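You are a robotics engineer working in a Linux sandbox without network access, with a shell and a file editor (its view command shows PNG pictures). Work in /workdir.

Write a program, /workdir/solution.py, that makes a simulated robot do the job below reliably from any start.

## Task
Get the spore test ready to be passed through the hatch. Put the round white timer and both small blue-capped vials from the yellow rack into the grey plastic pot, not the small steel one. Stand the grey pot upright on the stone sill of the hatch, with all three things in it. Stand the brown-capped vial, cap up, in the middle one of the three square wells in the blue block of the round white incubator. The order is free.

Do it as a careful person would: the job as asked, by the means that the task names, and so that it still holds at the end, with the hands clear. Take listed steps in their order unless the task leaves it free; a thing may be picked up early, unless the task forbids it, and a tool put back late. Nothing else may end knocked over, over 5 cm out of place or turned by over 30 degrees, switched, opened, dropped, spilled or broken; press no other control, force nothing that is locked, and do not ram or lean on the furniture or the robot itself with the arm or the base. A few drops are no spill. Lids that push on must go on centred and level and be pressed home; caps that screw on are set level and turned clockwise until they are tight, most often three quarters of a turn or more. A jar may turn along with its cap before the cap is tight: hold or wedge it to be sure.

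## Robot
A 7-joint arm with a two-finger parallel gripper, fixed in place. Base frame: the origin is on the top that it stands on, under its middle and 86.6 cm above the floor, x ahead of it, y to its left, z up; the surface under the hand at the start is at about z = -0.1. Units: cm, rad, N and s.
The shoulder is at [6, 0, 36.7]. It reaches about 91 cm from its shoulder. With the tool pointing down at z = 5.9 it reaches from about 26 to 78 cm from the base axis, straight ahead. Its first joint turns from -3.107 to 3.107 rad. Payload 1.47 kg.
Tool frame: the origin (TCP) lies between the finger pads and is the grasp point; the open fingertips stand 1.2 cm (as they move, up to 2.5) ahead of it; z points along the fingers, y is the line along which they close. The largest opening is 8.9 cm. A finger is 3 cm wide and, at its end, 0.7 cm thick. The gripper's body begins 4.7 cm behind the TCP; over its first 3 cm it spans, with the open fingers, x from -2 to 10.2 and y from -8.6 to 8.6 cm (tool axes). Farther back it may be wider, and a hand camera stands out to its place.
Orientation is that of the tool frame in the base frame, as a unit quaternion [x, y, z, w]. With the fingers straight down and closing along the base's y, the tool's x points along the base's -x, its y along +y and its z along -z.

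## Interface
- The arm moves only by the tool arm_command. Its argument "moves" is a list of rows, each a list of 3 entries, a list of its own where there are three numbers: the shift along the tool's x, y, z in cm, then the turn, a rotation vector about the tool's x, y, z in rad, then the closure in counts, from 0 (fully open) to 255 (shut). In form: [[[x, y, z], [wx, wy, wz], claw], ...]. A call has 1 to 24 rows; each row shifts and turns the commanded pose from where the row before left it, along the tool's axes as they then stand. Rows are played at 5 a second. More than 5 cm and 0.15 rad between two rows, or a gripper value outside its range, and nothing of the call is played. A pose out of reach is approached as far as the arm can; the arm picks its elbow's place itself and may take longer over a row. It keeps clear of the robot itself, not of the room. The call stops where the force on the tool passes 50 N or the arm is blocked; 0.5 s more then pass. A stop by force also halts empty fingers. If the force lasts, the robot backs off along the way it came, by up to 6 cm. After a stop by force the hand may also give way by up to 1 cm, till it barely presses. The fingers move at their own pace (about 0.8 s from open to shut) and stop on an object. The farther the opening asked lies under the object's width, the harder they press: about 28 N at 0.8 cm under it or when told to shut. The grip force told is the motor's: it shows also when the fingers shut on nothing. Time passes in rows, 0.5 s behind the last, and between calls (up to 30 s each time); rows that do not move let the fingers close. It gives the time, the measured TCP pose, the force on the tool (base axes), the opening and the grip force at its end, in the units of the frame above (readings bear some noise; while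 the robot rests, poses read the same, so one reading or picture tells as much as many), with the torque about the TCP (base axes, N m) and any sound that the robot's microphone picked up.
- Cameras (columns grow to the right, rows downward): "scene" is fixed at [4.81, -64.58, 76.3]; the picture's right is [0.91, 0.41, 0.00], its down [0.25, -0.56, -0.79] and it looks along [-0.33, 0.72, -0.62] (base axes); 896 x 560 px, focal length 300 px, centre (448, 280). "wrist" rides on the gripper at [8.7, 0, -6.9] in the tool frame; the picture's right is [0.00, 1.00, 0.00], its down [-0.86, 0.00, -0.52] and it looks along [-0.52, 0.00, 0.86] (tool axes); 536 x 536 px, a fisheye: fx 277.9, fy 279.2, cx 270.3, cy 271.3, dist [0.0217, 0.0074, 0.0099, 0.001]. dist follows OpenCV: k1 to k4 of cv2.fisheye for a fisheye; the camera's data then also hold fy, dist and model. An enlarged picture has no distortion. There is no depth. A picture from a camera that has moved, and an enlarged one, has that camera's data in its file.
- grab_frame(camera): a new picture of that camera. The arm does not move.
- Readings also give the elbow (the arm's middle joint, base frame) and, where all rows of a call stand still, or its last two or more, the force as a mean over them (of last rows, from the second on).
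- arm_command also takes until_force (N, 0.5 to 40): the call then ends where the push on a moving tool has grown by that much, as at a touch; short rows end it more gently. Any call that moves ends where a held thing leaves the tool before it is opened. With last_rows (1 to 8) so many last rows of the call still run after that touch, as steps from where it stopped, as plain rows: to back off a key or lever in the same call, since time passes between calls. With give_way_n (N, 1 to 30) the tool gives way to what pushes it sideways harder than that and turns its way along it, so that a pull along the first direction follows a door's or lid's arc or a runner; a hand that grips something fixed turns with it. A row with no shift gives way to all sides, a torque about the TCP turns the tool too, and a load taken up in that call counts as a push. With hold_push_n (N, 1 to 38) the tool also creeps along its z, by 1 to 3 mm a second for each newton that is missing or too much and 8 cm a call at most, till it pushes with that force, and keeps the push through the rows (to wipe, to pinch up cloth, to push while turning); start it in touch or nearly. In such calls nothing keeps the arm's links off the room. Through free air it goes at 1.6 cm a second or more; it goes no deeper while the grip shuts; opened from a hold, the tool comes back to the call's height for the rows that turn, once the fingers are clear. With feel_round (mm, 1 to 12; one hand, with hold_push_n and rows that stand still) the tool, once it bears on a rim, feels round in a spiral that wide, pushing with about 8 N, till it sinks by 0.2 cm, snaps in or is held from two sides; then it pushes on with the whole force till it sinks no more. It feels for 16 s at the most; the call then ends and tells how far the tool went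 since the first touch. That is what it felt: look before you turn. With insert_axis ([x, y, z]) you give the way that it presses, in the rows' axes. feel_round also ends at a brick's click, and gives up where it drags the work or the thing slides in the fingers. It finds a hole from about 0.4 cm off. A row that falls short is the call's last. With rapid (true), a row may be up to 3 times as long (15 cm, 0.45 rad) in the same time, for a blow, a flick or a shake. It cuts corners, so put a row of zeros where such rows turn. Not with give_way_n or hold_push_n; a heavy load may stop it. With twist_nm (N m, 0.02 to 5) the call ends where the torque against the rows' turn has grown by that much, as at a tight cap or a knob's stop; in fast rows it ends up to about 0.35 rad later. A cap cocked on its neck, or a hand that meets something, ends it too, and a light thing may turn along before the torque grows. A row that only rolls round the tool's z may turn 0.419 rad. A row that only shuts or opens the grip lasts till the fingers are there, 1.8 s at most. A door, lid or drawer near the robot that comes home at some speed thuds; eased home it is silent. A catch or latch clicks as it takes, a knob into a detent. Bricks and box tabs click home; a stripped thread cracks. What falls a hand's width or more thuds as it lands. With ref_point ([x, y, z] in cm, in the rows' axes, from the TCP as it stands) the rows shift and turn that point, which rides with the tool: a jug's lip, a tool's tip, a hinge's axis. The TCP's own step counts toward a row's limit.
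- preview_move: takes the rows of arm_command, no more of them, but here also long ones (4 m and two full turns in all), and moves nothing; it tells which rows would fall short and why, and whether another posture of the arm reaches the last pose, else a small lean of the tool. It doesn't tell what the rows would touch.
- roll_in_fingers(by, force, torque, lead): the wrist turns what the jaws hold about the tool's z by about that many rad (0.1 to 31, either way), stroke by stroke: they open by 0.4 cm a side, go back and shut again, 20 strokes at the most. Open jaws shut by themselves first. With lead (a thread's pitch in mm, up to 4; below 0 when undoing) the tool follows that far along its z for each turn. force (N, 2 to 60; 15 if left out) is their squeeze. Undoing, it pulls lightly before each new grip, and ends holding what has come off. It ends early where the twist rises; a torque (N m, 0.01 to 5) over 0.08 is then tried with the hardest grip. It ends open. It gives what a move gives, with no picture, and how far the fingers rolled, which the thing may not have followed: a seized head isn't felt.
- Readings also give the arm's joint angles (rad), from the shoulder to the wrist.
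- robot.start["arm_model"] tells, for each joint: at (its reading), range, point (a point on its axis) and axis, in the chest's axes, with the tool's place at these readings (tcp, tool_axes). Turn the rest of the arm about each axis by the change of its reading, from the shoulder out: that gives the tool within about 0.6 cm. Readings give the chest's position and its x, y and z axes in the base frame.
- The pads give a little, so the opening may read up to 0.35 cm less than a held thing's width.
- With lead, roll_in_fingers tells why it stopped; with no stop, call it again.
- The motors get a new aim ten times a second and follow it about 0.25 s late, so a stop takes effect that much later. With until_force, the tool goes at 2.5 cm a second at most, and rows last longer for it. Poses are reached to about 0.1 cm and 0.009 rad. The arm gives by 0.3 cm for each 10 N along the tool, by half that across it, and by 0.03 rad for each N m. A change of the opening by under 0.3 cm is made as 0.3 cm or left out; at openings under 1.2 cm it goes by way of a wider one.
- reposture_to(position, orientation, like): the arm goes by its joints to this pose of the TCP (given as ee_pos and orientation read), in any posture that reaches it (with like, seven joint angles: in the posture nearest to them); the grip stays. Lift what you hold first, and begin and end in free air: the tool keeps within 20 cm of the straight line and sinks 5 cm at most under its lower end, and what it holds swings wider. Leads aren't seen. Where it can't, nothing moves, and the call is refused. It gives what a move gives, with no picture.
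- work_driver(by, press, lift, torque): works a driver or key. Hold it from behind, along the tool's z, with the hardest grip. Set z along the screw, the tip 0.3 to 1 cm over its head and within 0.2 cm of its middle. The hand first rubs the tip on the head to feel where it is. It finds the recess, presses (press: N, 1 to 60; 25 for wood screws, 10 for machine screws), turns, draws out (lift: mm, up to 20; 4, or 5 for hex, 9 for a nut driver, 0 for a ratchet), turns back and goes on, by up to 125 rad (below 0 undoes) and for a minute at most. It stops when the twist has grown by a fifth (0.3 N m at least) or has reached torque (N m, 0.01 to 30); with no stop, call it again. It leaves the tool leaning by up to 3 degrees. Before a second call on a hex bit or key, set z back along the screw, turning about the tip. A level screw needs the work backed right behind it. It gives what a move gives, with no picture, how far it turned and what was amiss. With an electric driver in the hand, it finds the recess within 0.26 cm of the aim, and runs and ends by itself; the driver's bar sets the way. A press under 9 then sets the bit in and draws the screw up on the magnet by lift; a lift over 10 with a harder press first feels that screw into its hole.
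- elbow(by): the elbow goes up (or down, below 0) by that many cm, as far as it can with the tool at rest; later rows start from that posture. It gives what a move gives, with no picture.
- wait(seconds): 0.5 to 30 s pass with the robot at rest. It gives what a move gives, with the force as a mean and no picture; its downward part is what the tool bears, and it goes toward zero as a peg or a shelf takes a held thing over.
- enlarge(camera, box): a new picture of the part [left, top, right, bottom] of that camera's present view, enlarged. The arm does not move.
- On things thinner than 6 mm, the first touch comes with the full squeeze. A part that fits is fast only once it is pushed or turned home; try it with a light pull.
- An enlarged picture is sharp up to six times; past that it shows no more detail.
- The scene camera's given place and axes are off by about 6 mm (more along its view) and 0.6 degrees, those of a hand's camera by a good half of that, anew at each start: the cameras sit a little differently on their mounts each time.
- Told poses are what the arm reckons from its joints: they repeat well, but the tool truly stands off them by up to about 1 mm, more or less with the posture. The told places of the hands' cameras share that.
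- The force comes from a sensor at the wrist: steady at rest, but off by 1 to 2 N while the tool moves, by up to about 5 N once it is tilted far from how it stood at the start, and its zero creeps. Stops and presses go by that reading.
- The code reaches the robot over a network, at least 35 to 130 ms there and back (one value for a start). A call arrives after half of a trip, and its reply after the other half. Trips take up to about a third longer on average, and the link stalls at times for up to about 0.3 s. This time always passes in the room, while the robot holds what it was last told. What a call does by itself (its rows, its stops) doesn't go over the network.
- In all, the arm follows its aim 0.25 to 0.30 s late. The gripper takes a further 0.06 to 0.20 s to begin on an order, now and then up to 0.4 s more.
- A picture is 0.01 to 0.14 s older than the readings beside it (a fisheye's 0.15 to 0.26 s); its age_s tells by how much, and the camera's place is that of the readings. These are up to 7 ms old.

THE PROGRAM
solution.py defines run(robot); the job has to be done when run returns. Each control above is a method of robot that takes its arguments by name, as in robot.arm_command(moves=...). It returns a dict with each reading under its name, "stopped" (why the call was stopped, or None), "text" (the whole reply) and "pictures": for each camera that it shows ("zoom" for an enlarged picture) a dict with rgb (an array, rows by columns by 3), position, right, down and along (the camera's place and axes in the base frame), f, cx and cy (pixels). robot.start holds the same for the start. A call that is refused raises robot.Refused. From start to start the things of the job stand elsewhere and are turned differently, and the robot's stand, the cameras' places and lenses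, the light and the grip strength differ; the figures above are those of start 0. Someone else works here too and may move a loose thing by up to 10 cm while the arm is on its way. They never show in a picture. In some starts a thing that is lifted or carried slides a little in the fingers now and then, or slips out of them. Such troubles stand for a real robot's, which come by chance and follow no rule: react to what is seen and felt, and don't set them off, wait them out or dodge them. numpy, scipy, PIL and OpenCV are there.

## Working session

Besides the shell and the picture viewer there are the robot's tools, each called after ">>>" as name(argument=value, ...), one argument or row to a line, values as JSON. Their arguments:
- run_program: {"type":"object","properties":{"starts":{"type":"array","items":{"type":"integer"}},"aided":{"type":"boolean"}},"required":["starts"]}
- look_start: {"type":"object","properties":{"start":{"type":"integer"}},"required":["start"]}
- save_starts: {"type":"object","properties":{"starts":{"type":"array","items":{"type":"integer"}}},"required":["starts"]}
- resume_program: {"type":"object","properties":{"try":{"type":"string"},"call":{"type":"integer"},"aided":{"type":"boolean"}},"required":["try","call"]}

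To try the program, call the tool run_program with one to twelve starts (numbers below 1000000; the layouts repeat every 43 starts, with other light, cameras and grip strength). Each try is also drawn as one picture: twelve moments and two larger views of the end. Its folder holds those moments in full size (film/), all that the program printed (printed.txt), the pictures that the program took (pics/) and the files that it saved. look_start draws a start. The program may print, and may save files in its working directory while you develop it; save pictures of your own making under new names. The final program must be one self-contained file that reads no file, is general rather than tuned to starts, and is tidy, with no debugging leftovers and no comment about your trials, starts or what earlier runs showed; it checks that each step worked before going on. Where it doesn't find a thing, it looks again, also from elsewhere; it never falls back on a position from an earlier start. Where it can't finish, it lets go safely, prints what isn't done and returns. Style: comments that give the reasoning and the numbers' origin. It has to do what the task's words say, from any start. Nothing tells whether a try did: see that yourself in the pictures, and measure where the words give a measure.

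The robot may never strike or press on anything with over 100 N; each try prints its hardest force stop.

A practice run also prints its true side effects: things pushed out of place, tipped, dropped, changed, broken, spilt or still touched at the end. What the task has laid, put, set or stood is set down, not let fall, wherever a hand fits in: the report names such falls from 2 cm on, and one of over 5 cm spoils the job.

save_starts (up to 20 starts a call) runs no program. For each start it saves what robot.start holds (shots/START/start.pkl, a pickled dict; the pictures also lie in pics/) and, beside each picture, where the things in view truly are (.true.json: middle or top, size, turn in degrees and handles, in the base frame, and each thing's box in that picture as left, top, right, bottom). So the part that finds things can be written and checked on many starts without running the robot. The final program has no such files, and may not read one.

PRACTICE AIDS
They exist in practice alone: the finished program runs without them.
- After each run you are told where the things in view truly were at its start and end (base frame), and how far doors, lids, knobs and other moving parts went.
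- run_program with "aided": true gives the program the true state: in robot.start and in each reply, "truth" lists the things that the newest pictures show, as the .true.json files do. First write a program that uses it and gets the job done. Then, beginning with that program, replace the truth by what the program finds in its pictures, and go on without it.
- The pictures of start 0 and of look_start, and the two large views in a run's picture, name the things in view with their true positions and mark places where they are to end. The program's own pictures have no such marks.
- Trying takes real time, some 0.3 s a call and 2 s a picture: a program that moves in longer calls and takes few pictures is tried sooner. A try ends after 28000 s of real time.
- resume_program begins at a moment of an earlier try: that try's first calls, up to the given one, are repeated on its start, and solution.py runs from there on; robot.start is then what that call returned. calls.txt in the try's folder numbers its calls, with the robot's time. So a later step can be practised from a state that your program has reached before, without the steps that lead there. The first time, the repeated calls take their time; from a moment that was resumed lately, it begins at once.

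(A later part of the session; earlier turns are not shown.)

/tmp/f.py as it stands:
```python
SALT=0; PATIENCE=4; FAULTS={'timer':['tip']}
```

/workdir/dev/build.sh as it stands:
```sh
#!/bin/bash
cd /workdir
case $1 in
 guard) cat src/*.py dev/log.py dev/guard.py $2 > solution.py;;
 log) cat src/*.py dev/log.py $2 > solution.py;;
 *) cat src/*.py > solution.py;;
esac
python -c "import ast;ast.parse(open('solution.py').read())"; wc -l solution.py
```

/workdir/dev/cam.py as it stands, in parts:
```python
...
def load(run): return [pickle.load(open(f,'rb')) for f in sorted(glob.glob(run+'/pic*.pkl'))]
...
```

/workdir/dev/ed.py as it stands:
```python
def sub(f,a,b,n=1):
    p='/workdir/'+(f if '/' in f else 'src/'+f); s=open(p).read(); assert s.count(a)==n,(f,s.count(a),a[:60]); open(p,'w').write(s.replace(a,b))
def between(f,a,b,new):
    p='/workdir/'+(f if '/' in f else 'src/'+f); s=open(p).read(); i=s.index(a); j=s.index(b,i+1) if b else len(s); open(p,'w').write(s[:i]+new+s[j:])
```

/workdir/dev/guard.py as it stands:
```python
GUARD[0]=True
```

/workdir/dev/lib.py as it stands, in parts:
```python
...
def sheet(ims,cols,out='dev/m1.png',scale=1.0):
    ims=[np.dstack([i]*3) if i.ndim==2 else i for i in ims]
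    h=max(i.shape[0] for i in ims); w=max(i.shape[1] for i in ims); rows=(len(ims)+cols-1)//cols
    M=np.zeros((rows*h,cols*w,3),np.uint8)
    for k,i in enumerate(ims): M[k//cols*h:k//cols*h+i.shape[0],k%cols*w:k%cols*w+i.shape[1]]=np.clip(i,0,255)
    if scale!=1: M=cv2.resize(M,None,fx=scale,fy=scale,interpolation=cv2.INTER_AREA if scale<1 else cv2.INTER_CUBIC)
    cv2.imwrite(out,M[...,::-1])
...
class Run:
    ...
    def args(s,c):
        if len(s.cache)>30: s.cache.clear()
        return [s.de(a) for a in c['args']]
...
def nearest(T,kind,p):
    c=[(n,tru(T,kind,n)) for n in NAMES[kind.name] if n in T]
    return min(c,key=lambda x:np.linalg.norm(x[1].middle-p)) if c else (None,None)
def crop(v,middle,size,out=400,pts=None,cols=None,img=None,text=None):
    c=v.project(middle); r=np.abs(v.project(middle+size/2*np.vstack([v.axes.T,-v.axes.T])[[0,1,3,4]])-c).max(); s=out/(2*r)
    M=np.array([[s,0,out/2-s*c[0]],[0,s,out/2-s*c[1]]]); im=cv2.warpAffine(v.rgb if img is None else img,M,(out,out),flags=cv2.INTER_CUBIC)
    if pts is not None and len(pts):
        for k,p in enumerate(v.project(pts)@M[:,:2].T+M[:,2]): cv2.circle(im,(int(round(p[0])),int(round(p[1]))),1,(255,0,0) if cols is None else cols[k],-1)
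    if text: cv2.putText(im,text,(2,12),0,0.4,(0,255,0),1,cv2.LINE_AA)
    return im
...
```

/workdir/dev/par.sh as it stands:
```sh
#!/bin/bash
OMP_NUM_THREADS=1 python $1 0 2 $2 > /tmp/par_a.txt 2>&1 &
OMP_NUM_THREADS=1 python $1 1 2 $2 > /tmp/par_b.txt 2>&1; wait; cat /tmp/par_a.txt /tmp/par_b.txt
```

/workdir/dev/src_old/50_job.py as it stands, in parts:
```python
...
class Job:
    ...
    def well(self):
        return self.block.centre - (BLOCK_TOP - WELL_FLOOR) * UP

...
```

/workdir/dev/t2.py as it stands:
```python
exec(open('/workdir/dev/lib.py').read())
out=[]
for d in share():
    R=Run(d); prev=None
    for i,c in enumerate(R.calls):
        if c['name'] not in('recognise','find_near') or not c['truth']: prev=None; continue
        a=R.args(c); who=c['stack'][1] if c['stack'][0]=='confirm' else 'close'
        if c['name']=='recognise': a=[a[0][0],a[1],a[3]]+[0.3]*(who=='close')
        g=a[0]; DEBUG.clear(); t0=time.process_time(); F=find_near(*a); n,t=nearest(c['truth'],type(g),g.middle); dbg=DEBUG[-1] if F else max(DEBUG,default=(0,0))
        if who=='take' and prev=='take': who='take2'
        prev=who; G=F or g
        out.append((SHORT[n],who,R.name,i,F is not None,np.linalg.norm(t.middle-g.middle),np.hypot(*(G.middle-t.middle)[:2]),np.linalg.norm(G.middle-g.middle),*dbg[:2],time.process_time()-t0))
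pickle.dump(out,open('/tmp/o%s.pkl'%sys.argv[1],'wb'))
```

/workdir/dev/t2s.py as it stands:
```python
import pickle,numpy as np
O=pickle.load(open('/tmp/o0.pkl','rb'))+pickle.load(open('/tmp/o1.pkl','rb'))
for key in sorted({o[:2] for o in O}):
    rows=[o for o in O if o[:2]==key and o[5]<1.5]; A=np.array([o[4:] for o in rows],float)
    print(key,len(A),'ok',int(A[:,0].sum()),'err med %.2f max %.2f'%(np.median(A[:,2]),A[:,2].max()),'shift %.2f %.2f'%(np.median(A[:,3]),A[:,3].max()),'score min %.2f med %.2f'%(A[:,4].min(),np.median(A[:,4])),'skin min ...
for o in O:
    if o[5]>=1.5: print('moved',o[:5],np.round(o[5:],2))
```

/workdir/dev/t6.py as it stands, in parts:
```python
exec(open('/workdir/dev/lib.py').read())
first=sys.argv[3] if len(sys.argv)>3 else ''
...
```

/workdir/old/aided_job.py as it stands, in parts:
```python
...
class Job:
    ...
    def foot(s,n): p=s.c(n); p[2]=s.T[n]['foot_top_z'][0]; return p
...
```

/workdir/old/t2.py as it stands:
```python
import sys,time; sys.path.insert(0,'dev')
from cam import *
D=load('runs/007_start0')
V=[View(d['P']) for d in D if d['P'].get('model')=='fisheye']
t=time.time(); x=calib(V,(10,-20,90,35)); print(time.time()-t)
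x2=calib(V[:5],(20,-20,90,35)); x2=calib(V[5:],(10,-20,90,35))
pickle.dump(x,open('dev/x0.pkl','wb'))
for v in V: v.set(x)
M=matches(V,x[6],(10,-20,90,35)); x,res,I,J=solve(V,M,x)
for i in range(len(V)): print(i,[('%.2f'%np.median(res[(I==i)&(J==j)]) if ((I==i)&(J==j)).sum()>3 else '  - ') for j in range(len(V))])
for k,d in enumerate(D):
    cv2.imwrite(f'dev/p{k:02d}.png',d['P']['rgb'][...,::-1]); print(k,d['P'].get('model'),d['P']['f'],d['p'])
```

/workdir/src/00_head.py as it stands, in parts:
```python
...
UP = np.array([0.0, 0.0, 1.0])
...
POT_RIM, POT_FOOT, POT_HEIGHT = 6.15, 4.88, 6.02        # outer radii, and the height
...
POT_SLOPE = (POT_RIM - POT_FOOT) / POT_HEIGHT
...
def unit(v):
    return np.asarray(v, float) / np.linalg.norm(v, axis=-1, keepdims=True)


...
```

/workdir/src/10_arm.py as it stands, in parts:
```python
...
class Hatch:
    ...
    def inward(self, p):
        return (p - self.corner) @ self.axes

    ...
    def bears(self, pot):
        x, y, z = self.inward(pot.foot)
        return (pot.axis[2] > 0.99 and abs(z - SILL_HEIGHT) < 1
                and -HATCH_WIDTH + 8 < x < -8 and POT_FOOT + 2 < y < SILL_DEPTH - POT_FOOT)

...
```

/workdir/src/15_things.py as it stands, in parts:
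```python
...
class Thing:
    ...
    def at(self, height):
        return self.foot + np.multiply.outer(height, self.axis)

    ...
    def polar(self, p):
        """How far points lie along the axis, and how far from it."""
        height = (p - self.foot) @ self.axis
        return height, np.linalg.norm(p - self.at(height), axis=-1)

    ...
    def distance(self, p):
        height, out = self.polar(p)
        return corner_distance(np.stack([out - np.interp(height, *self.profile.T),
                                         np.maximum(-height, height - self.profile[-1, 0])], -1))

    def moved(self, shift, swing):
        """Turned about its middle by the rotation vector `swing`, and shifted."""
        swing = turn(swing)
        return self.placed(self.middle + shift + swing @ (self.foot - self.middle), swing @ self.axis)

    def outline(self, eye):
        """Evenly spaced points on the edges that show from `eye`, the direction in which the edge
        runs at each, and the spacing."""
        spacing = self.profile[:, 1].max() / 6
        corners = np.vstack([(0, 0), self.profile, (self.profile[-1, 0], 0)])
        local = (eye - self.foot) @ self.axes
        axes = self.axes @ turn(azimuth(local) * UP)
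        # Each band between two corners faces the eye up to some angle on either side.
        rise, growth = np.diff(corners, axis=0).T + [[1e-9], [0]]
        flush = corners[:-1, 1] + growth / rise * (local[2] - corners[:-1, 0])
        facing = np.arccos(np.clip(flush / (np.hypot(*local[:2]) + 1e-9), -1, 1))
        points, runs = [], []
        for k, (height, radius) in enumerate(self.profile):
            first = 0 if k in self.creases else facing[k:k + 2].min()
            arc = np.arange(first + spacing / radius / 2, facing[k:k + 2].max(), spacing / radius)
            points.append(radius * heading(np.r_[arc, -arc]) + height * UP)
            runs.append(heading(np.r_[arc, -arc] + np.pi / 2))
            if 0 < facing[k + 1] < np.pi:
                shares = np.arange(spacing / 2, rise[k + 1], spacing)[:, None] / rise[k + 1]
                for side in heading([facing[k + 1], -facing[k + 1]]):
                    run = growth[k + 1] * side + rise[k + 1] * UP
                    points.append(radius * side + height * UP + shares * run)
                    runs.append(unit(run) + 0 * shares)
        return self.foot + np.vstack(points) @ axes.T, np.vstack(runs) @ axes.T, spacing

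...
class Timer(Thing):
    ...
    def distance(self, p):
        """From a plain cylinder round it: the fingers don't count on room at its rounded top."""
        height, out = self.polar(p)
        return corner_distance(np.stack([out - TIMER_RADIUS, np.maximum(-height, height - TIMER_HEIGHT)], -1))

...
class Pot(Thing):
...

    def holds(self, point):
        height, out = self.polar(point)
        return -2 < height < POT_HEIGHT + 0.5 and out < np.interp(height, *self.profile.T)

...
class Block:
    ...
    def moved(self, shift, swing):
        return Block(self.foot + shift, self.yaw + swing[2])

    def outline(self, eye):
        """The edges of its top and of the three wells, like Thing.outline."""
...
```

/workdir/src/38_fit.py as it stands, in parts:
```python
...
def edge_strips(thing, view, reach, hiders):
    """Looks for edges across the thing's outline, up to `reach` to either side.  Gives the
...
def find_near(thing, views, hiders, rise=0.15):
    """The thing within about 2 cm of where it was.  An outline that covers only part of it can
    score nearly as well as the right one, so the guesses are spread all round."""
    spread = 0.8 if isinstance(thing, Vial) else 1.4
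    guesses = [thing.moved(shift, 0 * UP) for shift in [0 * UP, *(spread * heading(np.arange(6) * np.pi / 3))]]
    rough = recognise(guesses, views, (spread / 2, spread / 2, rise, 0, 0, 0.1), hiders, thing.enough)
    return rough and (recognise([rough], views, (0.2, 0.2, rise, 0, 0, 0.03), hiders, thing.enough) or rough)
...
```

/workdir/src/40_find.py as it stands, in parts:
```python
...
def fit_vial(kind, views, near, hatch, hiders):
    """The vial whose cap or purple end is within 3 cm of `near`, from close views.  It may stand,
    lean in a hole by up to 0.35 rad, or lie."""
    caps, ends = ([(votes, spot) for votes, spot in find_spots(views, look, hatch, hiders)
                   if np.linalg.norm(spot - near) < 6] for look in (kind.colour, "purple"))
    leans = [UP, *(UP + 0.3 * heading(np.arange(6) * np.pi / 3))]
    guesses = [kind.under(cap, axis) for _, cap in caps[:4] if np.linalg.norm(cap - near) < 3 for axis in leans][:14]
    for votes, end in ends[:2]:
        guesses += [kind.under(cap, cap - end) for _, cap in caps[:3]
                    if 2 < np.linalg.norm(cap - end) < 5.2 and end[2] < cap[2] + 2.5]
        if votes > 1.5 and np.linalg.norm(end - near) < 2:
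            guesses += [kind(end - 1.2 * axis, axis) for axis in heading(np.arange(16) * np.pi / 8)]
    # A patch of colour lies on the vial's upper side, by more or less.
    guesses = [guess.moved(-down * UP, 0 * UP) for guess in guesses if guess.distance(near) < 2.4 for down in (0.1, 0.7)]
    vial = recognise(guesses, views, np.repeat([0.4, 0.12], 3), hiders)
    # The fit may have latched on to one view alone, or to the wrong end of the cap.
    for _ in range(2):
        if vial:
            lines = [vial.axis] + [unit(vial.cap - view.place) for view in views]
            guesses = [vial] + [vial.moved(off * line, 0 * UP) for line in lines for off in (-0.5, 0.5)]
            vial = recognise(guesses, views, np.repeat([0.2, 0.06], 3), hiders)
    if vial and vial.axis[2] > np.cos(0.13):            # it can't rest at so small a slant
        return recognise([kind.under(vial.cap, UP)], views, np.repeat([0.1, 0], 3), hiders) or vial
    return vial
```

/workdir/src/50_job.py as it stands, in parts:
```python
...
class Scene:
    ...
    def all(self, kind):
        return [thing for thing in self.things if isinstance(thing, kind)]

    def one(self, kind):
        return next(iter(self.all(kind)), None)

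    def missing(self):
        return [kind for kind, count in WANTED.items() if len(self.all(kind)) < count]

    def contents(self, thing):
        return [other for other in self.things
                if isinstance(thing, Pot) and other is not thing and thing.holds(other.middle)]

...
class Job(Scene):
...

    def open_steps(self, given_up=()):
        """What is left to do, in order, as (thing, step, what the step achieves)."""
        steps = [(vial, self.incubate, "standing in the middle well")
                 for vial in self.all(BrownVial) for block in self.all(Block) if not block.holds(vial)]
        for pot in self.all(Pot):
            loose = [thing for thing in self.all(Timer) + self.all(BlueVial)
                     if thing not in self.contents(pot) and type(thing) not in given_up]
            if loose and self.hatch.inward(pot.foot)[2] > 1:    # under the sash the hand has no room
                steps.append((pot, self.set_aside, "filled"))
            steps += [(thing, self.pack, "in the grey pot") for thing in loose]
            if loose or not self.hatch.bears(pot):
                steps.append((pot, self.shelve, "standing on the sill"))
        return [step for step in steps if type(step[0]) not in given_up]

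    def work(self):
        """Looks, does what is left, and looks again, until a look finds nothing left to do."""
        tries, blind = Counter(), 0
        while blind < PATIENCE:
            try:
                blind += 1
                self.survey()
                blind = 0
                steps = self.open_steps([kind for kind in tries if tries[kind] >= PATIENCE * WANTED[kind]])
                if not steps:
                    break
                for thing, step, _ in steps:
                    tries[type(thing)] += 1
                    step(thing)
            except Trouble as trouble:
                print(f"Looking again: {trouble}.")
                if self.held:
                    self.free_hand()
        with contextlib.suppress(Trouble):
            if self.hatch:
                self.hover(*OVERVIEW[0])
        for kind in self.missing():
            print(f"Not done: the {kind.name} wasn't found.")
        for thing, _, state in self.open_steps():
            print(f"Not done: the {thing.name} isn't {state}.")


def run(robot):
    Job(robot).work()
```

View /workdir/dev/m1.png

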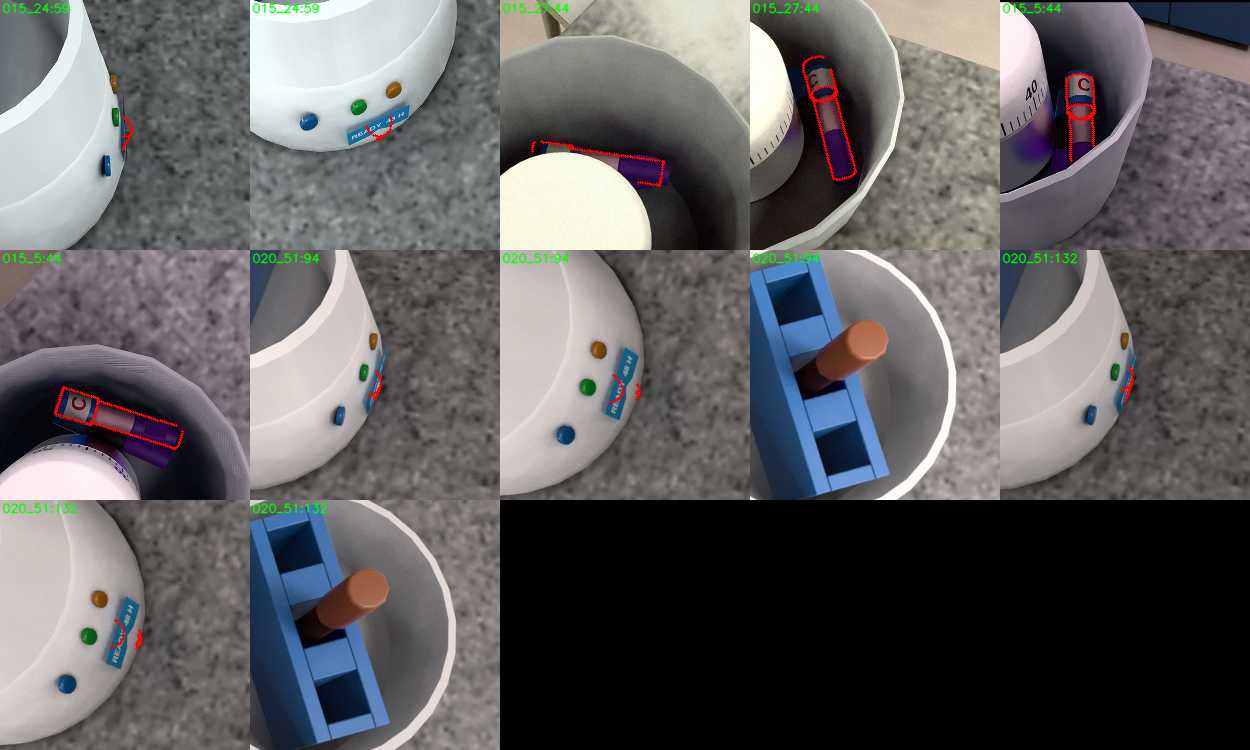

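```bash
cd /workdir && python - <<'E'
exec(open('/workdir/dev/ed.py').read())
sub('40_find.py','''    guesses = [guess.moved(-down * UP, 0 * UP) for guess in guesses if guess.distance(near) < 2.4 for down in (0.1, 0.7)]
''','''    guesses = [guess.moved(-down * UP, 0 * UP) for guess in guesses for down in (0.1, 0.7)
               if guess.distance(near) < 2.4 and guess.foot[2] > hatch.corner[2] - 1]
''')
sub('dev/t2.py',"    R=Run(d); prev=None\n","    if os.path.basename(d)[:3] in('018','019') : continue\n    R=Run(d); prev=None\n")
sub('dev/t2.py',"        a=R.args(c); who","        if len(sys.argv)>3 and sys.argv[3] not in str(c['args'][0])[:40]: continue\n        a=R.args(c); who")
E
rm -rf data/018* data/019* runs/018* runs/019*; time dev/par.sh dev/t2.py Pot; python dev/t2s.py; python - <<'E'
import pickle,numpy as np
O=pickle.load(open('/tmp/o0.pkl','rb'))+pickle.load(open('/tmp/o1.pkl','rb'))
for o in sorted(O,key=lambda o:-o[6])[:10]: print(o[1:4],np.round(o[5:],2))
E
```

```text
('pot', 'carry') 27 ok 27 err med 0.08 max 0.50 shift 0.45 1.06 score min 0.53 med 0.62 skin min 0.00 med 0.00 t0.2 worst ('015_31', 32)
('pot', 'close') 167 ok 167 err med 0.07 max 0.17 shift 0.26 0.70 score min 0.52 med 0.68 skin min 0.00 med 0.00 t0.2 worst ('016_39', 26)
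('pot', 'move') 20 ok 20 err med 0.09 max 0.64 shift 0.35 1.13 score min 0.54 med 0.61 skin min 0.00 med 0.00 t0.1 worst ('022_3', 93)
('pot', 'put') 113 ok 113 err med 0.10 max 0.57 shift 0.15 0.51 score min 0.55 med 0.66 skin min 0.00 med 0.00 t0.1 worst ('020_55', 54)
('pot', 'take') 48 ok 48 err med 0.11 max 0.64 shift 0.18 0.66 score min 0.50 med 0.59 skin min 0.00 med 0.00 t0.2 worst ('015_5', 30)
('pot', 'take2') 45 ok 45 err med 0.10 max 0.48 shift 0.16 0.59 score min 0.46 med 0.58 skin min 0.00 med 0.00 t0.2 worst ('016_48', 31)
('move', '017_53', 293) [0.58 0.64 1.13 0.63 0.   0.13]
('take', '017_53', 307) [0.28 0.64 0.55 0.64 0.   0.12]
('take', '020_55', 79) [0.26 0.6  0.54 0.6  0.   0.16]
('take', '016_48', 30) [0.21 0.57 0.54 0.53 0.   0.16]
('put', '016_45', 28) [0.26 0.57 0.5  0.6  0.   0.16]
('put', '020_55', 54) [0.2  0.55 0.46 0.55 0.   0.15]
('move', '017_53', 271) [0.53 0.54 1.03 0.57 0.   0.14]
('move', '020_55', 81) [0.43 0.53 0.93 0.64 0.   0.15]
('take', '017_53', 269) [0.38 0.52 0.66 0.56 0.   0.13]
('carry', '015_29', 33) [0.74 0.5  1.06 0.62 0.   0.16]
real	0m56.803s
user	1m37.424s
sys	0m0.781s
```

```bash
cd /workdir && cat > dev/v4.py <<'E'
exec(open('/workdir/dev/lib.py').read())
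ims=[]
for x in sys.argv[1:]:
    rn,i=x.split(':'); R=Run(rn.replace('_','_start')); c=R.calls[int(i)]; a=R.args(c); F=find_near(*a); t=nearest(c['truth'],type(a[0]),a[0].middle)[1] or a[0]
    print(x,F and (F.middle-t.middle,np.array(F.q)),'guess',a[0].middle-t.middle); v=a[1][0]; G=F or a[0]
    p=edge_strips(G,v,0.1,a[2])[0]; q=edge_strips(t,v,0.1,a[2])[0]
    ims.append(crop(v,t.middle,17 if isinstance(t,Pot) else 12,420,np.vstack([p,q]),[(255,0,0)]*len(p)+[(0,255,0)]*len(q),text=x))
sheet(ims,3)
E
OMP_NUM_THREADS=1 python dev/v4.py 017_53:307 020_55:79 016_48:30 016_45:28 020_55:54 015_29:33
```

```text
017_53:307 (array([-0.37,  0.52, -0.44]), array([0.64, 0.  ])) guess [-0.09  0.08 -0.26]
020_55:79 (array([-0.55,  0.24, -0.46]), array([0.6, 0. ])) guess [-0.09  0.05 -0.23]
016_48:30 (array([-0.37,  0.43, -0.4 ]), array([0.53, 0.  ])) guess [-0.13  0.01 -0.16]
016_45:28 (array([-0.56, -0.09, -0.28]), array([0.6, 0. ])) guess [-0.06 -0.05 -0.25]
020_55:54 (array([-0.41,  0.36, -0.29]), array([0.55, 0.  ])) guess [-0.04  0.15 -0.11]Traceback (most recent call last):
  File "/workdir/dev/v4.py", line 4, in <module>
    rn,i=x.split(':'); R=Run(rn.replace('_','_start')); c=R.calls[int(i)]; a=R.args(c); F=find_near(*a); t=nearest(c['truth'],type(a[0]),a[0].middle)[1] or a[0]
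                                                                                          ~~~~~~~~~^^^^
  File "src/38_fit.py", line 96, in find_near
    guesses = [thing.moved(shift, 0 * UP) for shift in [0 * UP, *(spread * heading(np.arange(6) * np.pi / 3))]]
               ^^^^^^^^^^^
AttributeError: 'list' object has no attribute 'moved'
```

View /workdir/dev/m1.png

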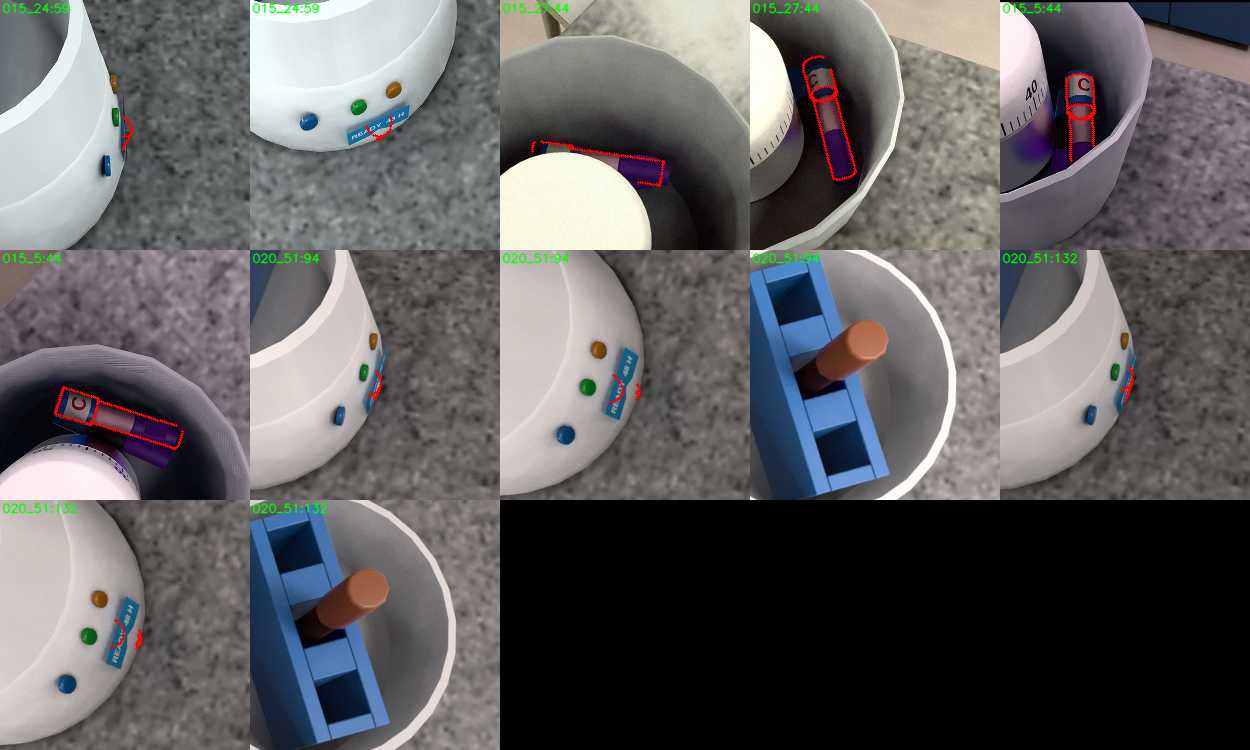

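```bash
cd /workdir && OMP_NUM_THREADS=1 python dev/v4.py 017_53:307 020_55:79 016_48:30 016_45:28 020_55:54 020_55:81 | tail -1
```

```text
020_55:81 (array([-0.33,  0.42, -0.28]), array([0.64, 0.  ])) guess [ 0.43 -0.03  0.03]
```

View /workdir/dev/m1.png

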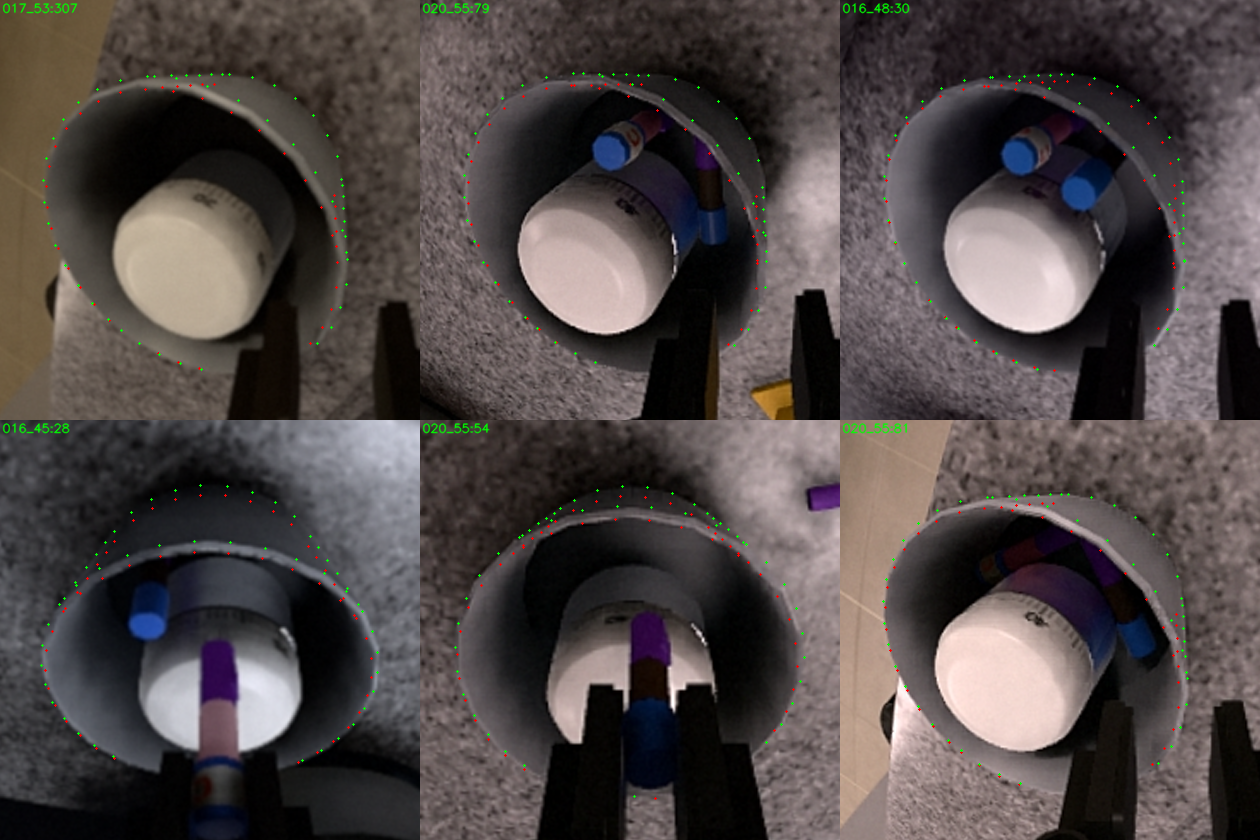

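```bash
cd /workdir && python - <<'E'
exec(open('/workdir/dev/ed.py').read())
sub('15_things.py','''    def holds(self, point):
''','''    def outline(self, eye):
        """On the near side the rim's inner edge stands out as well, against the dark inside."""
        points, runs, spacing = super().outline(eye)
        height, _ = self.polar(points)
        outward = unit(points - self.at(height))
        near = (height > POT_HEIGHT - 0.01) & (((eye - points) * (outward - POT_SLOPE * self.axis)).sum(1) > 0)
        if os.environ.get('V')=='r': return points - float(os.environ['W']) * outward*near[:,None], runs, spacing
        return np.vstack([points, (points - float(os.environ['W']) * outward)[near]]), np.vstack([runs, runs[near]]), spacing

    def holds(self, point):
''')
E
for v in "a 0.25" "r 0.25"; do set -- $v; echo $v; V=$1 W=$2 dev/par.sh dev/t2.py Pot; python dev/t2s.py | cut -c1-95; done
```

```text
a 0.25
('pot', 'carry') 27 ok 27 err med 0.08 max 0.19 shift 0.39 0.75 score min 0.52 med 0.61 skin mi
('pot', 'close') 167 ok 167 err med 0.07 max 0.17 shift 0.26 0.70 score min 0.52 med 0.68 skin 
('pot', 'move') 20 ok 20 err med 0.08 max 0.27 shift 0.34 0.80 score min 0.54 med 0.61 skin min
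('pot', 'put') 113 ok 113 err med 0.11 max 0.32 shift 0.16 0.46 score min 0.55 med 0.62 skin mi
('pot', 'take') 48 ok 48 err med 0.11 max 0.40 shift 0.18 0.61 score min 0.49 med 0.56 skin min
('pot', 'take2') 45 ok 45 err med 0.11 max 0.32 shift 0.17 0.58 score min 0.46 med 0.55 skin mi
r 0.25
('pot', 'carry') 27 ok 27 err med 0.08 max 0.19 shift 0.42 0.76 score min 0.54 med 0.65 skin mi
('pot', 'close') 167 ok 167 err med 0.07 max 0.17 shift 0.26 0.70 score min 0.52 med 0.68 skin 
('pot', 'move') 20 ok 20 err med 0.08 max 0.25 shift 0.35 0.79 score min 0.55 med 0.65 skin min
('pot', 'put') 113 ok 113 err med 0.11 max 0.32 shift 0.20 0.46 score min 0.54 med 0.62 skin mi
('pot', 'take') 48 ok 48 err med 0.11 max 0.35 shift 0.17 0.64 score min 0.50 med 0.57 skin min
('pot', 'take2') 45 ok 45 err med 0.11 max 0.33 shift 0.17 0.59 score min 0.47 med 0.56 skin mi
```

```bash
cd /workdir && python - <<'E'
exec(open('/workdir/dev/ed.py').read())
between('15_things.py',"        if os.environ.get('V')",'    def holds(self, point)','''        return points - 0.25 * near[:, None] * outward, runs, spacing

''')
sub('15_things.py',"On the near side the rim's inner edge stands out as well, against the dark inside.","On the near side it is the rim's inner edge that stands out, against the dark inside.")
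between('50_job.py','    def open_steps','    def work','''    def loose(self):
        """What belongs in the pot and isn't in it."""
        return [thing for thing in self.all(Timer) + self.all(BlueVial) if thing not in self.contents(self.one(Pot))]

    def unincubated(self):
        return [vial for vial in self.all(BrownVial) if not any(block.holds(vial) for block in self.all(Block))]

    def open_steps(self, given_up):
        """What is left to do, in order, as (step, thing)."""
        steps = [(self.incubate, vial) for vial in self.unincubated() if self.one(Block)]
        for pot in self.all(Pot):
            loose = [thing for thing in self.loose() if type(thing) not in given_up]
            if loose and self.hatch.inward(pot.foot)[2] > 1:    # under the sash the hand has no room
                steps.append((self.set_aside, pot))
            steps += [(self.pack, thing) for thing in loose]
            if loose or not self.hatch.bears(pot):
                steps.append((self.shelve, pot))
        return [(step, thing) for step, thing in steps if type(thing) not in given_up]

    def report(self):
        for kind in self.missing():
            print(f"Not done: the {kind.name} wasn't found.")
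        for vial in self.unincubated():
            print(f"Not done: the {vial.name} doesn't stand in the middle well.")
        for thing in self.loose():
            print(f"Not done: the {thing.name} isn't in the grey pot.")
        for pot in self.all(Pot):
            if not self.hatch.bears(pot):
                print(f"Not done: the {pot.name} doesn't stand on the sill.")

''')
sub('50_job.py','for thing, step, _ in steps:','for step, thing in steps:')
between('50_job.py','''        for kind in self.missing():
            print(f"Not done: the {kind.name} wasn't found.")
        for thing, _, state''','def run(robot)','''        self.report()


''')
E
ls runs | cut -c1-3 | uniq -c | tr '\n' ' '; for f in runs/*/printed.txt; do if ! grep -q '^faults' $f; then grep -H "Looking again" $f | grep -v "isn't where" | sed 's#runs/##; s#/printed.txt:Looking again:##' | cut -c1-100; fi; done
```

```text
      1 002       1 005       1 006       1 007       3 008       1 009       6 010       2 011      12 012      12 013       2 014      12 015      12 016       4 017       4 020      12 021       6 022 012_start4 the brown-capped vial slipped out of the fingers.
012_start5 a move was cut short (the held thing left the tool; the commanded pose is now the measure
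012_start5 the fingers met something beside the blue-capped vial.
012_start5 the fingers met something beside the blue-capped vial.
012_start5 the fingers met something beside the blue-capped vial.
012_start9 lifting the timer failed (stopped in row 6: the held thing left the tool; the commanded p
012_start9 lifting the blue-capped vial failed (stopped in row 4: the held thing left the tool; the 
013_start12 lifting the brown-capped vial failed (stopped in row 4: the held thing left the tool; th
013_start12 the fingers missed the timer.
013_start12 lifting the timer failed (stopped in row 7: the held thing left the tool; the commanded 
013_start15 the fingers missed the timer.
013_start16 lifting the timer failed (stopped in row 6: the held thing left the tool; the commanded 
013_start16 a move was cut short (the held thing left the tool; the commanded pose is now the measur
013_start42 the fingers met something beside the timer.
014_start20 no grip on the blue-capped vial has room.
015_start24 lifting the timer failed (stopped in row 6: the held thing left the tool; the commanded 
015_start24 lifting the grey pot failed (stopped in row 5: the held thing left the tool; the command
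015_start25 no grip on the timer has room.
015_start25 no grip on the timer has room.
016_start39 a move didn't get there (the held thing left the tool; the commanded pose is now the mea
021_start61 lifting the timer failed (stopped in row 5: the held thing left the tool; the commanded 
021_start66 the fingers met something beside the timer.
021_start66 a move didn't get there (the held thing left the tool; the commanded pose is now the mea
021_start67 the fingers met something beside the timer.
```

```bash
cd /workdir && echo "SALT=1; PATIENCE=3; FAULTS={'grey pot':['transit']}" > /tmp/f.py; dev/build.sh log "/tmp/f.py dev/inject.py"
```

```text
1780 solution.py
```

>>> run_program(
  starts=[1,3,6,7,8,10],
  aided=true,
)

```text
start 1: the program ran to its end; ended at 721 s after 407 calls; force stops 0; side effects: drip pot tipped; drip pot was dropped, not set down; drip pot was let fall 8 cm into its place; picture: runs/023_start1/film.png
truly, at the start (base frame, cm): kitchen timer middle [10.9, -41.4, 1.6], turned 53.0 degrees; drip pot middle [30.3, -5.6, 2.9], turned -143.0 degrees; blue-capped control spore vial middle [29.2, -39.6, 3.3], turned -46.0 degrees; blue-capped processed spore vial middle [32.1, -42.6, 3.3], turned -46.0 degrees; hatch sill top [35.7, 26.0, 7.7], turned -46.0 degrees; brown-capped processed spore vial middle [26.3, -36.5, 3.3], turned -46.0 degrees; incubator middle well top [62.9, -51.8, 3.9], turned -46.0 degrees; vial rack middle [30.6, -41.1, 1.4], turned -46.0 degrees; dial middle [10.9, -41.4, 4.7], turned to 0.0 degrees (shut 0.0, open 355.0)
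truly, at the end (base frame, cm): kitchen timer middle [32.1, 4.6, 2.9], turned -100.0 degrees; drip pot middle [37.8, -4.7, 5.2], turned -121.0 degrees; blue-capped control spore vial middle [18.8, -0.7, 0.4], turned 137.0 degrees; hatch sill top [35.7, 26.0, 7.7], turned -46.0 degrees; brown-capped processed spore vial middle [62.8, -51.8, 6.7], turned -30.0 degrees; incubator middle well top [62.9, -51.8, 3.9], turned -46.0 degrees; vial rack middle [30.6, -41.1, 1.4], turned -46.0 degrees; gallipot middle [52.8, -29.6, 2.1], turned -46.0 degrees; dial middle [29.1, 5.2, 2.9], turned to 0.2 degrees (shut 0.0, open 355.0)
truly, parts that move: dial turns from 0 (shut) to 355 (open) degrees: 0 at the start, 0 to 0.2 on the way, 0.2 at the end; sealer jaw turns from 0 (shut) to 36 (open) degrees: 36 at the start, 36 to 36 on the way, 36 at the end
faults {'grey pot': 'transit'}
INJECT grey pot transit! at [37.83 -6.72 17.98] call 180
Looking again: injected.
  MISS find_sta  drip pot 35 none
  MISS find_tim  kitchen timer 36 [-1.39  0.51  0.32]
   refused reposture_to 285 it found no way there; nothing moved
   refused reposture_to 285 it found no way there; nothing moved
   refused reposture_to 286 it found no way there; nothing moved
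   refused reposture_to 286 it found no way there; nothing moved
   refused reposture_to 287 it found no way there; nothing moved
   refused reposture_to 288 it found no way there; nothing moved
   refused reposture_to 288 it found no way there; nothing moved
   refused reposture_to 288 it found no way there; nothing moved
   refused reposture_to 289 it found no way there; nothing moved
   refused reposture_to 290 it found no way there; nothing moved
   refused reposture_to 290 it found no way there; nothing moved
   refused reposture_to 291 it found no way there; nothing moved
  MISS find_sta  drip pot 48 none
Not done: the grey pot wasn't found.
Not done: the timer isn't in the grey pot.
Not done: the blue-capped vial isn't in the grey pot.
Not done: the blue-capped vial isn't in the grey pot.
brown 1.20 dz-0.04; timer 6.19 dz0.31; blue- 1.20 dz0.13; blue- 1.20 dz0.59; grey  0.76 dz12.37; end t 720.9 calls 395 pics 93 cpu 163

start 3: the program ran to its end; ended at 511 s after 306 calls; force stops 0; side effects: none; picture: runs/023_start3/film.png
truly, at the start (base frame, cm): kitchen timer middle [22.2, -7.7, 1.1], turned -133.0 degrees; drip pot middle [52.7, 10.4, 2.4], turned -5.0 degrees; blue-capped control spore vial middle [58.4, -7.5, 2.8], turned 2.0 degrees; blue-capped processed spore vial middle [62.6, -7.4, 2.8], turned 2.0 degrees; brown-capped processed spore vial middle [54.2, -7.6, 2.8], turned 2.0 degrees; incubator middle well top [90.1, 9.4, 3.4], turned 2.0 degrees; dial middle [22.2, -7.7, 4.1], turned to 0.0 degrees (shut 0.0, open 355.0); vial rack middle [60.5, -7.4, 0.9], turned 2.0 degrees
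truly, at the end (base frame, cm): kitchen timer middle [37.0, 42.2, 9.3], turned 125.0 degrees; drip pot middle [36.4, 41.4, 10.2], turned -121.0 degrees; hatch sill top [14.2, 41.3, 7.2], turned 2.0 degrees; brown-capped processed spore vial middle [90.0, 9.3, 6.2], turned 19.0 degrees; incubator middle well top [90.1, 9.4, 3.4], turned 2.0 degrees; vial rack middle [60.5, -7.4, 0.9], turned 2.0 degrees; gallipot middle [66.9, 16.7, 1.6], turned 2.0 degrees
truly, parts that move: dial turns from 0 (shut) to 355 (open) degrees: 0 at the start, 0 to 0.2 on the way, 0.2 at the end; sealer jaw turns from 0 (shut) to 36 (open) degrees: 36 at the start, 36 to 36 on the way, 36 at the end
faults {'grey pot': 'transit'}
INJECT grey pot transit! at [44.05 19.83 15.08] call 183
Looking again: injected.
brown 1.16 dz-0.06; timer 6.16 dz0.32; blue- 1.19 dz0.22; blue- 1.24 dz0.67; grey  0.65 dz1.73; grey  0.92 dz-0.28; end t 510.9 calls 306 pics 69 cpu 59

start 6: the program ran to its end; ended at 1075 s after 681 calls; force stops 0; side effects: none; picture: runs/023_start6/film.png
truly, at the start (base frame, cm): kitchen timer middle [12.4, -16.5, 1.1], turned -98.0 degrees; drip pot middle [34.9, -6.6, 2.4], turned 140.0 degrees; blue-capped control spore vial middle [38.4, -37.9, 2.8], turned -45.0 degrees; blue-capped processed spore vial middle [41.4, -40.8, 2.8], turned -45.0 degrees; hatch sill top [43.0, 27.9, 7.2], turned -45.0 degrees; brown-capped processed spore vial middle [35.4, -34.9, 2.8], turned -45.0 degrees; incubator middle well top [72.5, -49.0, 3.4], turned -45.0 degrees; vial rack middle [39.9, -39.3, 0.9], turned -45.0 degrees; gallipot middle [61.7, -27.2, 1.6], turned -45.0 degrees; dial middle [12.4, -16.5, 4.2], turned to 0.0 degrees (shut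 0.0, open 355.0); hatch right bolt middle [63.0, -7.7, 56.6], slid to 0.0 (shut 0.0, open 4.0)
truly, at the end (base frame, cm): kitchen timer middle [9.6, -22.7, 2.5], turned -76.0 degrees; drip pot middle [58.1, 11.6, 10.2], turned 35.0 degrees; blue-capped control spore vial middle [60.6, 12.8, 8.1], turned 27.0 degrees; hatch sill top [43.0, 27.9, 7.2], turned -45.0 degrees; brown-capped processed spore vial middle [72.4, -49.1, 6.2], turned -30.0 degrees; incubator middle well top [72.5, -49.0, 3.4], turned -45.0 degrees; vial rack middle [39.9, -39.3, 0.9], turned -45.0 degrees; dial middle [6.7, -23.5, 2.5], turned to 0.0 degrees (shut 0.0, open 355.0); gallipot middle [61.7, -27.2, 1.6], turned -45.0 degrees
truly, parts that move: dial turns from 0 (shut) to 355 (open) degrees: 0 at the start, 0 to 0 on the way, 0 at the end; hatch right bolt slides from 0 (shut) to 40 (open) mm: 0 at the start, 0 to 0 on the way, 0 at the end; sealer jaw turns from 0 (shut) to 36 (open) degrees: 36 at the start, 36 to 36 on the way, 36 at the end
faults {'grey pot': 'transit'}
   ! kitchen timer moved 5.4 t=194.8 call 112 [14.6, -21.4, 1.1] 0
Looking again: the timer isn't where it was.
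   refused reposture_to 158 it found no way there; nothing moved
   refused reposture_to 159 it found no way there; nothing moved
   refused reposture_to 160 it found no way there; nothing moved
   refused reposture_to 161 it found no way there; nothing moved
  MISS fit_vial  blue-capped co 34 [-0.24  0.22 -0.25]
   [reposture_to] call 215 t=364.1 the held thing left the tool; the commanded pose i [0.0, -0.3, 0.2] []
Looking again: a move didn't get there (the held thing left the tool; the commanded pose is now the measured one).
   refused reposture_to 259 it found no way there; nothing moved
   refused reposture_to 260 it found no way there; nothing moved
   refused reposture_to 261 it found no way there; nothing moved
   refused reposture_to 262 it found no way there; nothing moved
  MISS fit_vial  blue-capped co 50 [-0.24  0.24 -0.22]
  MISS find_nea take kitchen timer 51 none
Looking again: the timer isn't where it was.
   refused reposture_to 351 it found no way there; nothing moved
   refused reposture_to 352 it found no way there; nothing moved
   refused reposture_to 353 it found no way there; nothing moved
   refused reposture_to 354 it found no way there; nothing moved
INJECT grey pot transit! at [42.91 -5.43 14.15] call 454
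Looking again: injected.
   refused reposture_to 501 it found no way there; nothing moved
   refused reposture_to 502 it found no way there; nothing moved
   refused reposture_to 503 it found no way there; nothing moved
   refused reposture_to 504 it found no way there; nothing moved
  MISS find_tim  kitchen timer 83 none
  MISS spot blue-capped cont 86
   refused reposture_to 544 it found no way there; nothing moved
   refused reposture_to 642 it found no way there; nothing moved
   refused reposture_to 643 it found no way there; nothing moved
   refused reposture_to 644 it found no way there; nothing moved
   refused reposture_to 645 it found no way there; nothing moved
  MISS find_tim  kitchen timer 106 none
Not done: the timer isn't in the grey pot.
brown 1.24 dz0.13; timer 6.17 dz7.03; blue- 1.24 dz0.14; blue- 1.24 dz0.02; grey  0.84 dz8.85; blue- 1.15 dz-0.29; blue- 1.21 dz0.21; grey  0.87 dz-0.05; end t 1074.8 calls 660 pics 152 cpu 154

start 7: the program ran to its end; ended at 487 s after 310 calls; force stops 0; side effects: none; picture: runs/023_start7/film.png
truly, at the start (base frame, cm): kitchen timer middle [13.3, -21.6, 1.3], turned 53.0 degrees; drip pot middle [37.5, 13.6, 2.6], turned 156.0 degrees; blue-capped control spore vial middle [52.7, -9.7, 3.0], turned 2.0 degrees; blue-capped processed spore vial middle [56.9, -9.5, 3.0], turned 2.0 degrees; hatch sill top [7.8, 38.6, 7.4], turned 2.0 degrees; brown-capped processed spore vial middle [48.5, -9.9, 3.0], turned 2.0 degrees; incubator middle well top [84.1, 7.6, 3.6], turned 2.0 degrees; vial rack middle [54.8, -9.6, 1.1], turned 2.0 degrees; hatch right bolt middle [47.4, 28.9, 56.8], slid to 0.0 (shut 0.0, open 4.0); gallipot middle [60.8, 14.7, 1.8], turned 2.0 degrees
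truly, at the end (base frame, cm): drip pot middle [30.0, 39.1, 10.4], turned 20.0 degrees; hatch sill top [7.8, 38.6, 7.4], turned 2.0 degrees; brown-capped processed spore vial middle [84.0, 7.5, 6.4], turned 20.0 degrees; incubator middle well top [84.1, 7.6, 3.6], turned 2.0 degrees; vial rack middle [54.8, -9.6, 1.1], turned 2.0 degrees; gallipot middle [60.8, 14.7, 1.8], turned 2.0 degrees
truly, parts that move: hatch right bolt slides from 0 (shut) to 40 (open) mm: 0 at the start, 0 to 0 on the way, 0 at the end; dial turns from 0 (shut) to 355 (open) degrees: 0 at the start, 0 to 0.6 on the way, 0.3 at the end
faults {'grey pot': 'transit'}
   refused reposture_to 43 it found no way there; nothing moved
   refused reposture_to 44 it found no way there; nothing moved
   refused reposture_to 45 it found no way there; nothing moved
   refused reposture_to 45 it found no way there; nothing moved
   refused reposture_to 46 it found no way there; nothing moved
INJECT grey pot transit! at [41.94 12.42 13.22] call 184
Looking again: injected.
brown 1.15 dz0.02; timer 6.19 dz0.20; blue- 1.15 dz0.19; blue- 1.25 dz0.55; grey  0.79 dz7.79; grey  0.91 dz0.21; end t 486.9 calls 305 pics 69 cpu 63

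start 8: the program ran to its end; ended at 492 s after 305 calls; force stops 0; side effects: none; picture: runs/023_start8/film.png
truly, at the start (base frame, cm): kitchen timer middle [15.5, -27.8, 1.3], turned -138.0 degrees; drip pot middle [45.5, -20.4, 2.6], turned 26.0 degrees; blue-capped control spore vial middle [35.4, -44.6, 3.0], turned -45.0 degrees; blue-capped processed spore vial middle [38.4, -47.5, 3.0], turned -45.0 degrees; hatch sill top [40.0, 21.2, 7.4], turned -45.0 degrees; brown-capped processed spore vial middle [32.4, -41.6, 3.0], turned -45.0 degrees; incubator middle well top [69.5, -55.7, 3.6], turned -45.0 degrees; gallipot middle [58.8, -33.9, 1.8], turned -45.0 degrees; vial rack middle [36.9, -46.0, 1.1], turned -45.0 degrees; dial middle [15.5, -27.8, 4.4], turned to 0.0 degrees (shut 0.0, open 355.0); hatch right bolt middle [60.0, -14.4, 56.9], slid to 0.0 (shut 0.0, open 4.0)
truly, at the end (base frame, cm): kitchen timer middle [56.7, 6.1, 9.5], turned 54.0 degrees; drip pot middle [55.4, 5.8, 10.4], turned 170.0 degrees; blue-capped processed spore vial middle [53.7, 8.0, 9.0], turned -58.0 degrees; hatch sill top [40.0, 21.2, 7.4], turned -45.0 degrees; brown-capped processed spore vial middle [69.4, -55.7, 6.4], turned -27.0 degrees; incubator middle well top [69.5, -55.7, 3.6], turned -45.0 degrees; vial rack middle [36.9, -46.0, 1.1], turned -45.0 degrees; gallipot middle [58.8, -33.9, 1.8], turned -45.0 degrees
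truly, parts that move: dial turns from 0 (shut) to 355 (open) degrees: 0 at the start, 0 to 0.7 on the way, 0.2 at the end; hatch right bolt slides from 0 (shut) to 40 (open) mm: 0 at the start, 0 to 0 on the way, 0 at the end; sealer jaw turns from 0 (shut) to 36 (open) degrees: 36 at the start, 36 to 36 on the way, 36 at the end
faults {'grey pot': 'transit'}
INJECT grey pot transit! at [ 45.31 -24.56  12.79] call 191
Looking again: injected.
brown 1.20 dz-0.07; timer 6.12 dz0.37; blue- 1.20 dz0.39; blue- 1.20 dz0.70; grey  0.28 dz7.41; grey  0.48 dz-0.12; end t 492.4 calls 305 pics 69 cpu 62

start 10: the program ran to its end; ended at 581 s after 367 calls; force stops 0; side effects: none; picture: runs/023_start10/film.png
truly, at the start (base frame, cm): kitchen timer middle [16.3, -15.1, 1.3], turned -138.0 degrees; drip pot middle [41.3, -6.1, 2.6], turned 102.0 degrees; blue-capped control spore vial middle [38.9, -32.4, 3.0], turned -43.0 degrees; blue-capped processed spore vial middle [41.9, -35.3, 3.0], turned -43.0 degrees; hatch sill top [41.4, 33.4, 7.4], turned -43.0 degrees; brown-capped processed spore vial middle [35.8, -29.5, 3.0], turned -43.0 degrees; incubator middle well top [73.3, -42.5, 3.6], turned -43.0 degrees; dial middle [16.3, -15.1, 4.4], turned to 0.0 degrees (shut 0.0, open 355.0); vial rack middle [40.4, -33.8, 1.1], turned -43.0 degrees
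truly, at the end (base frame, cm): kitchen timer middle [56.2, 19.0, 9.5], turned 117.0 degrees; drip pot middle [56.8, 17.7, 10.4], turned -45.0 degrees; hatch sill top [41.4, 33.4, 7.4], turned -43.0 degrees; brown-capped processed spore vial middle [73.2, -42.5, 6.4], turned -28.0 degrees; incubator middle well top [73.3, -42.5, 3.6], turned -43.0 degrees; vial rack middle [40.4, -33.8, 1.1], turned -43.0 degrees; gallipot middle [61.9, -21.0, 1.8], turned -43.0 degrees
truly, parts that move: dial turns from 0 (shut) to 355 (open) degrees: 0 at the start, 0 to 0.4 on the way, 0.2 at the end
faults {'grey pot': 'transit'}
   refused reposture_to 44 it found no way there; nothing moved
   refused reposture_to 45 it found no way there; nothing moved
   refused reposture_to 46 it found no way there; nothing moved
   refused reposture_to 47 it found no way there; nothing moved
INJECT grey pot transit! at [46.83 -8.06 14.93] call 187
Looking again: injected.
brown 1.24 dz-0.09; timer 6.17 dz0.43; blue- 1.24 dz0.23; blue- 1.24 dz0.66; grey  0.29 dz9.63; blue- 1.15 dz-0.26; blue- 1.15 dz0.44; grey  0.68 dz-0.22; end t 581.1 calls 363 pics 79 cpu 72
```

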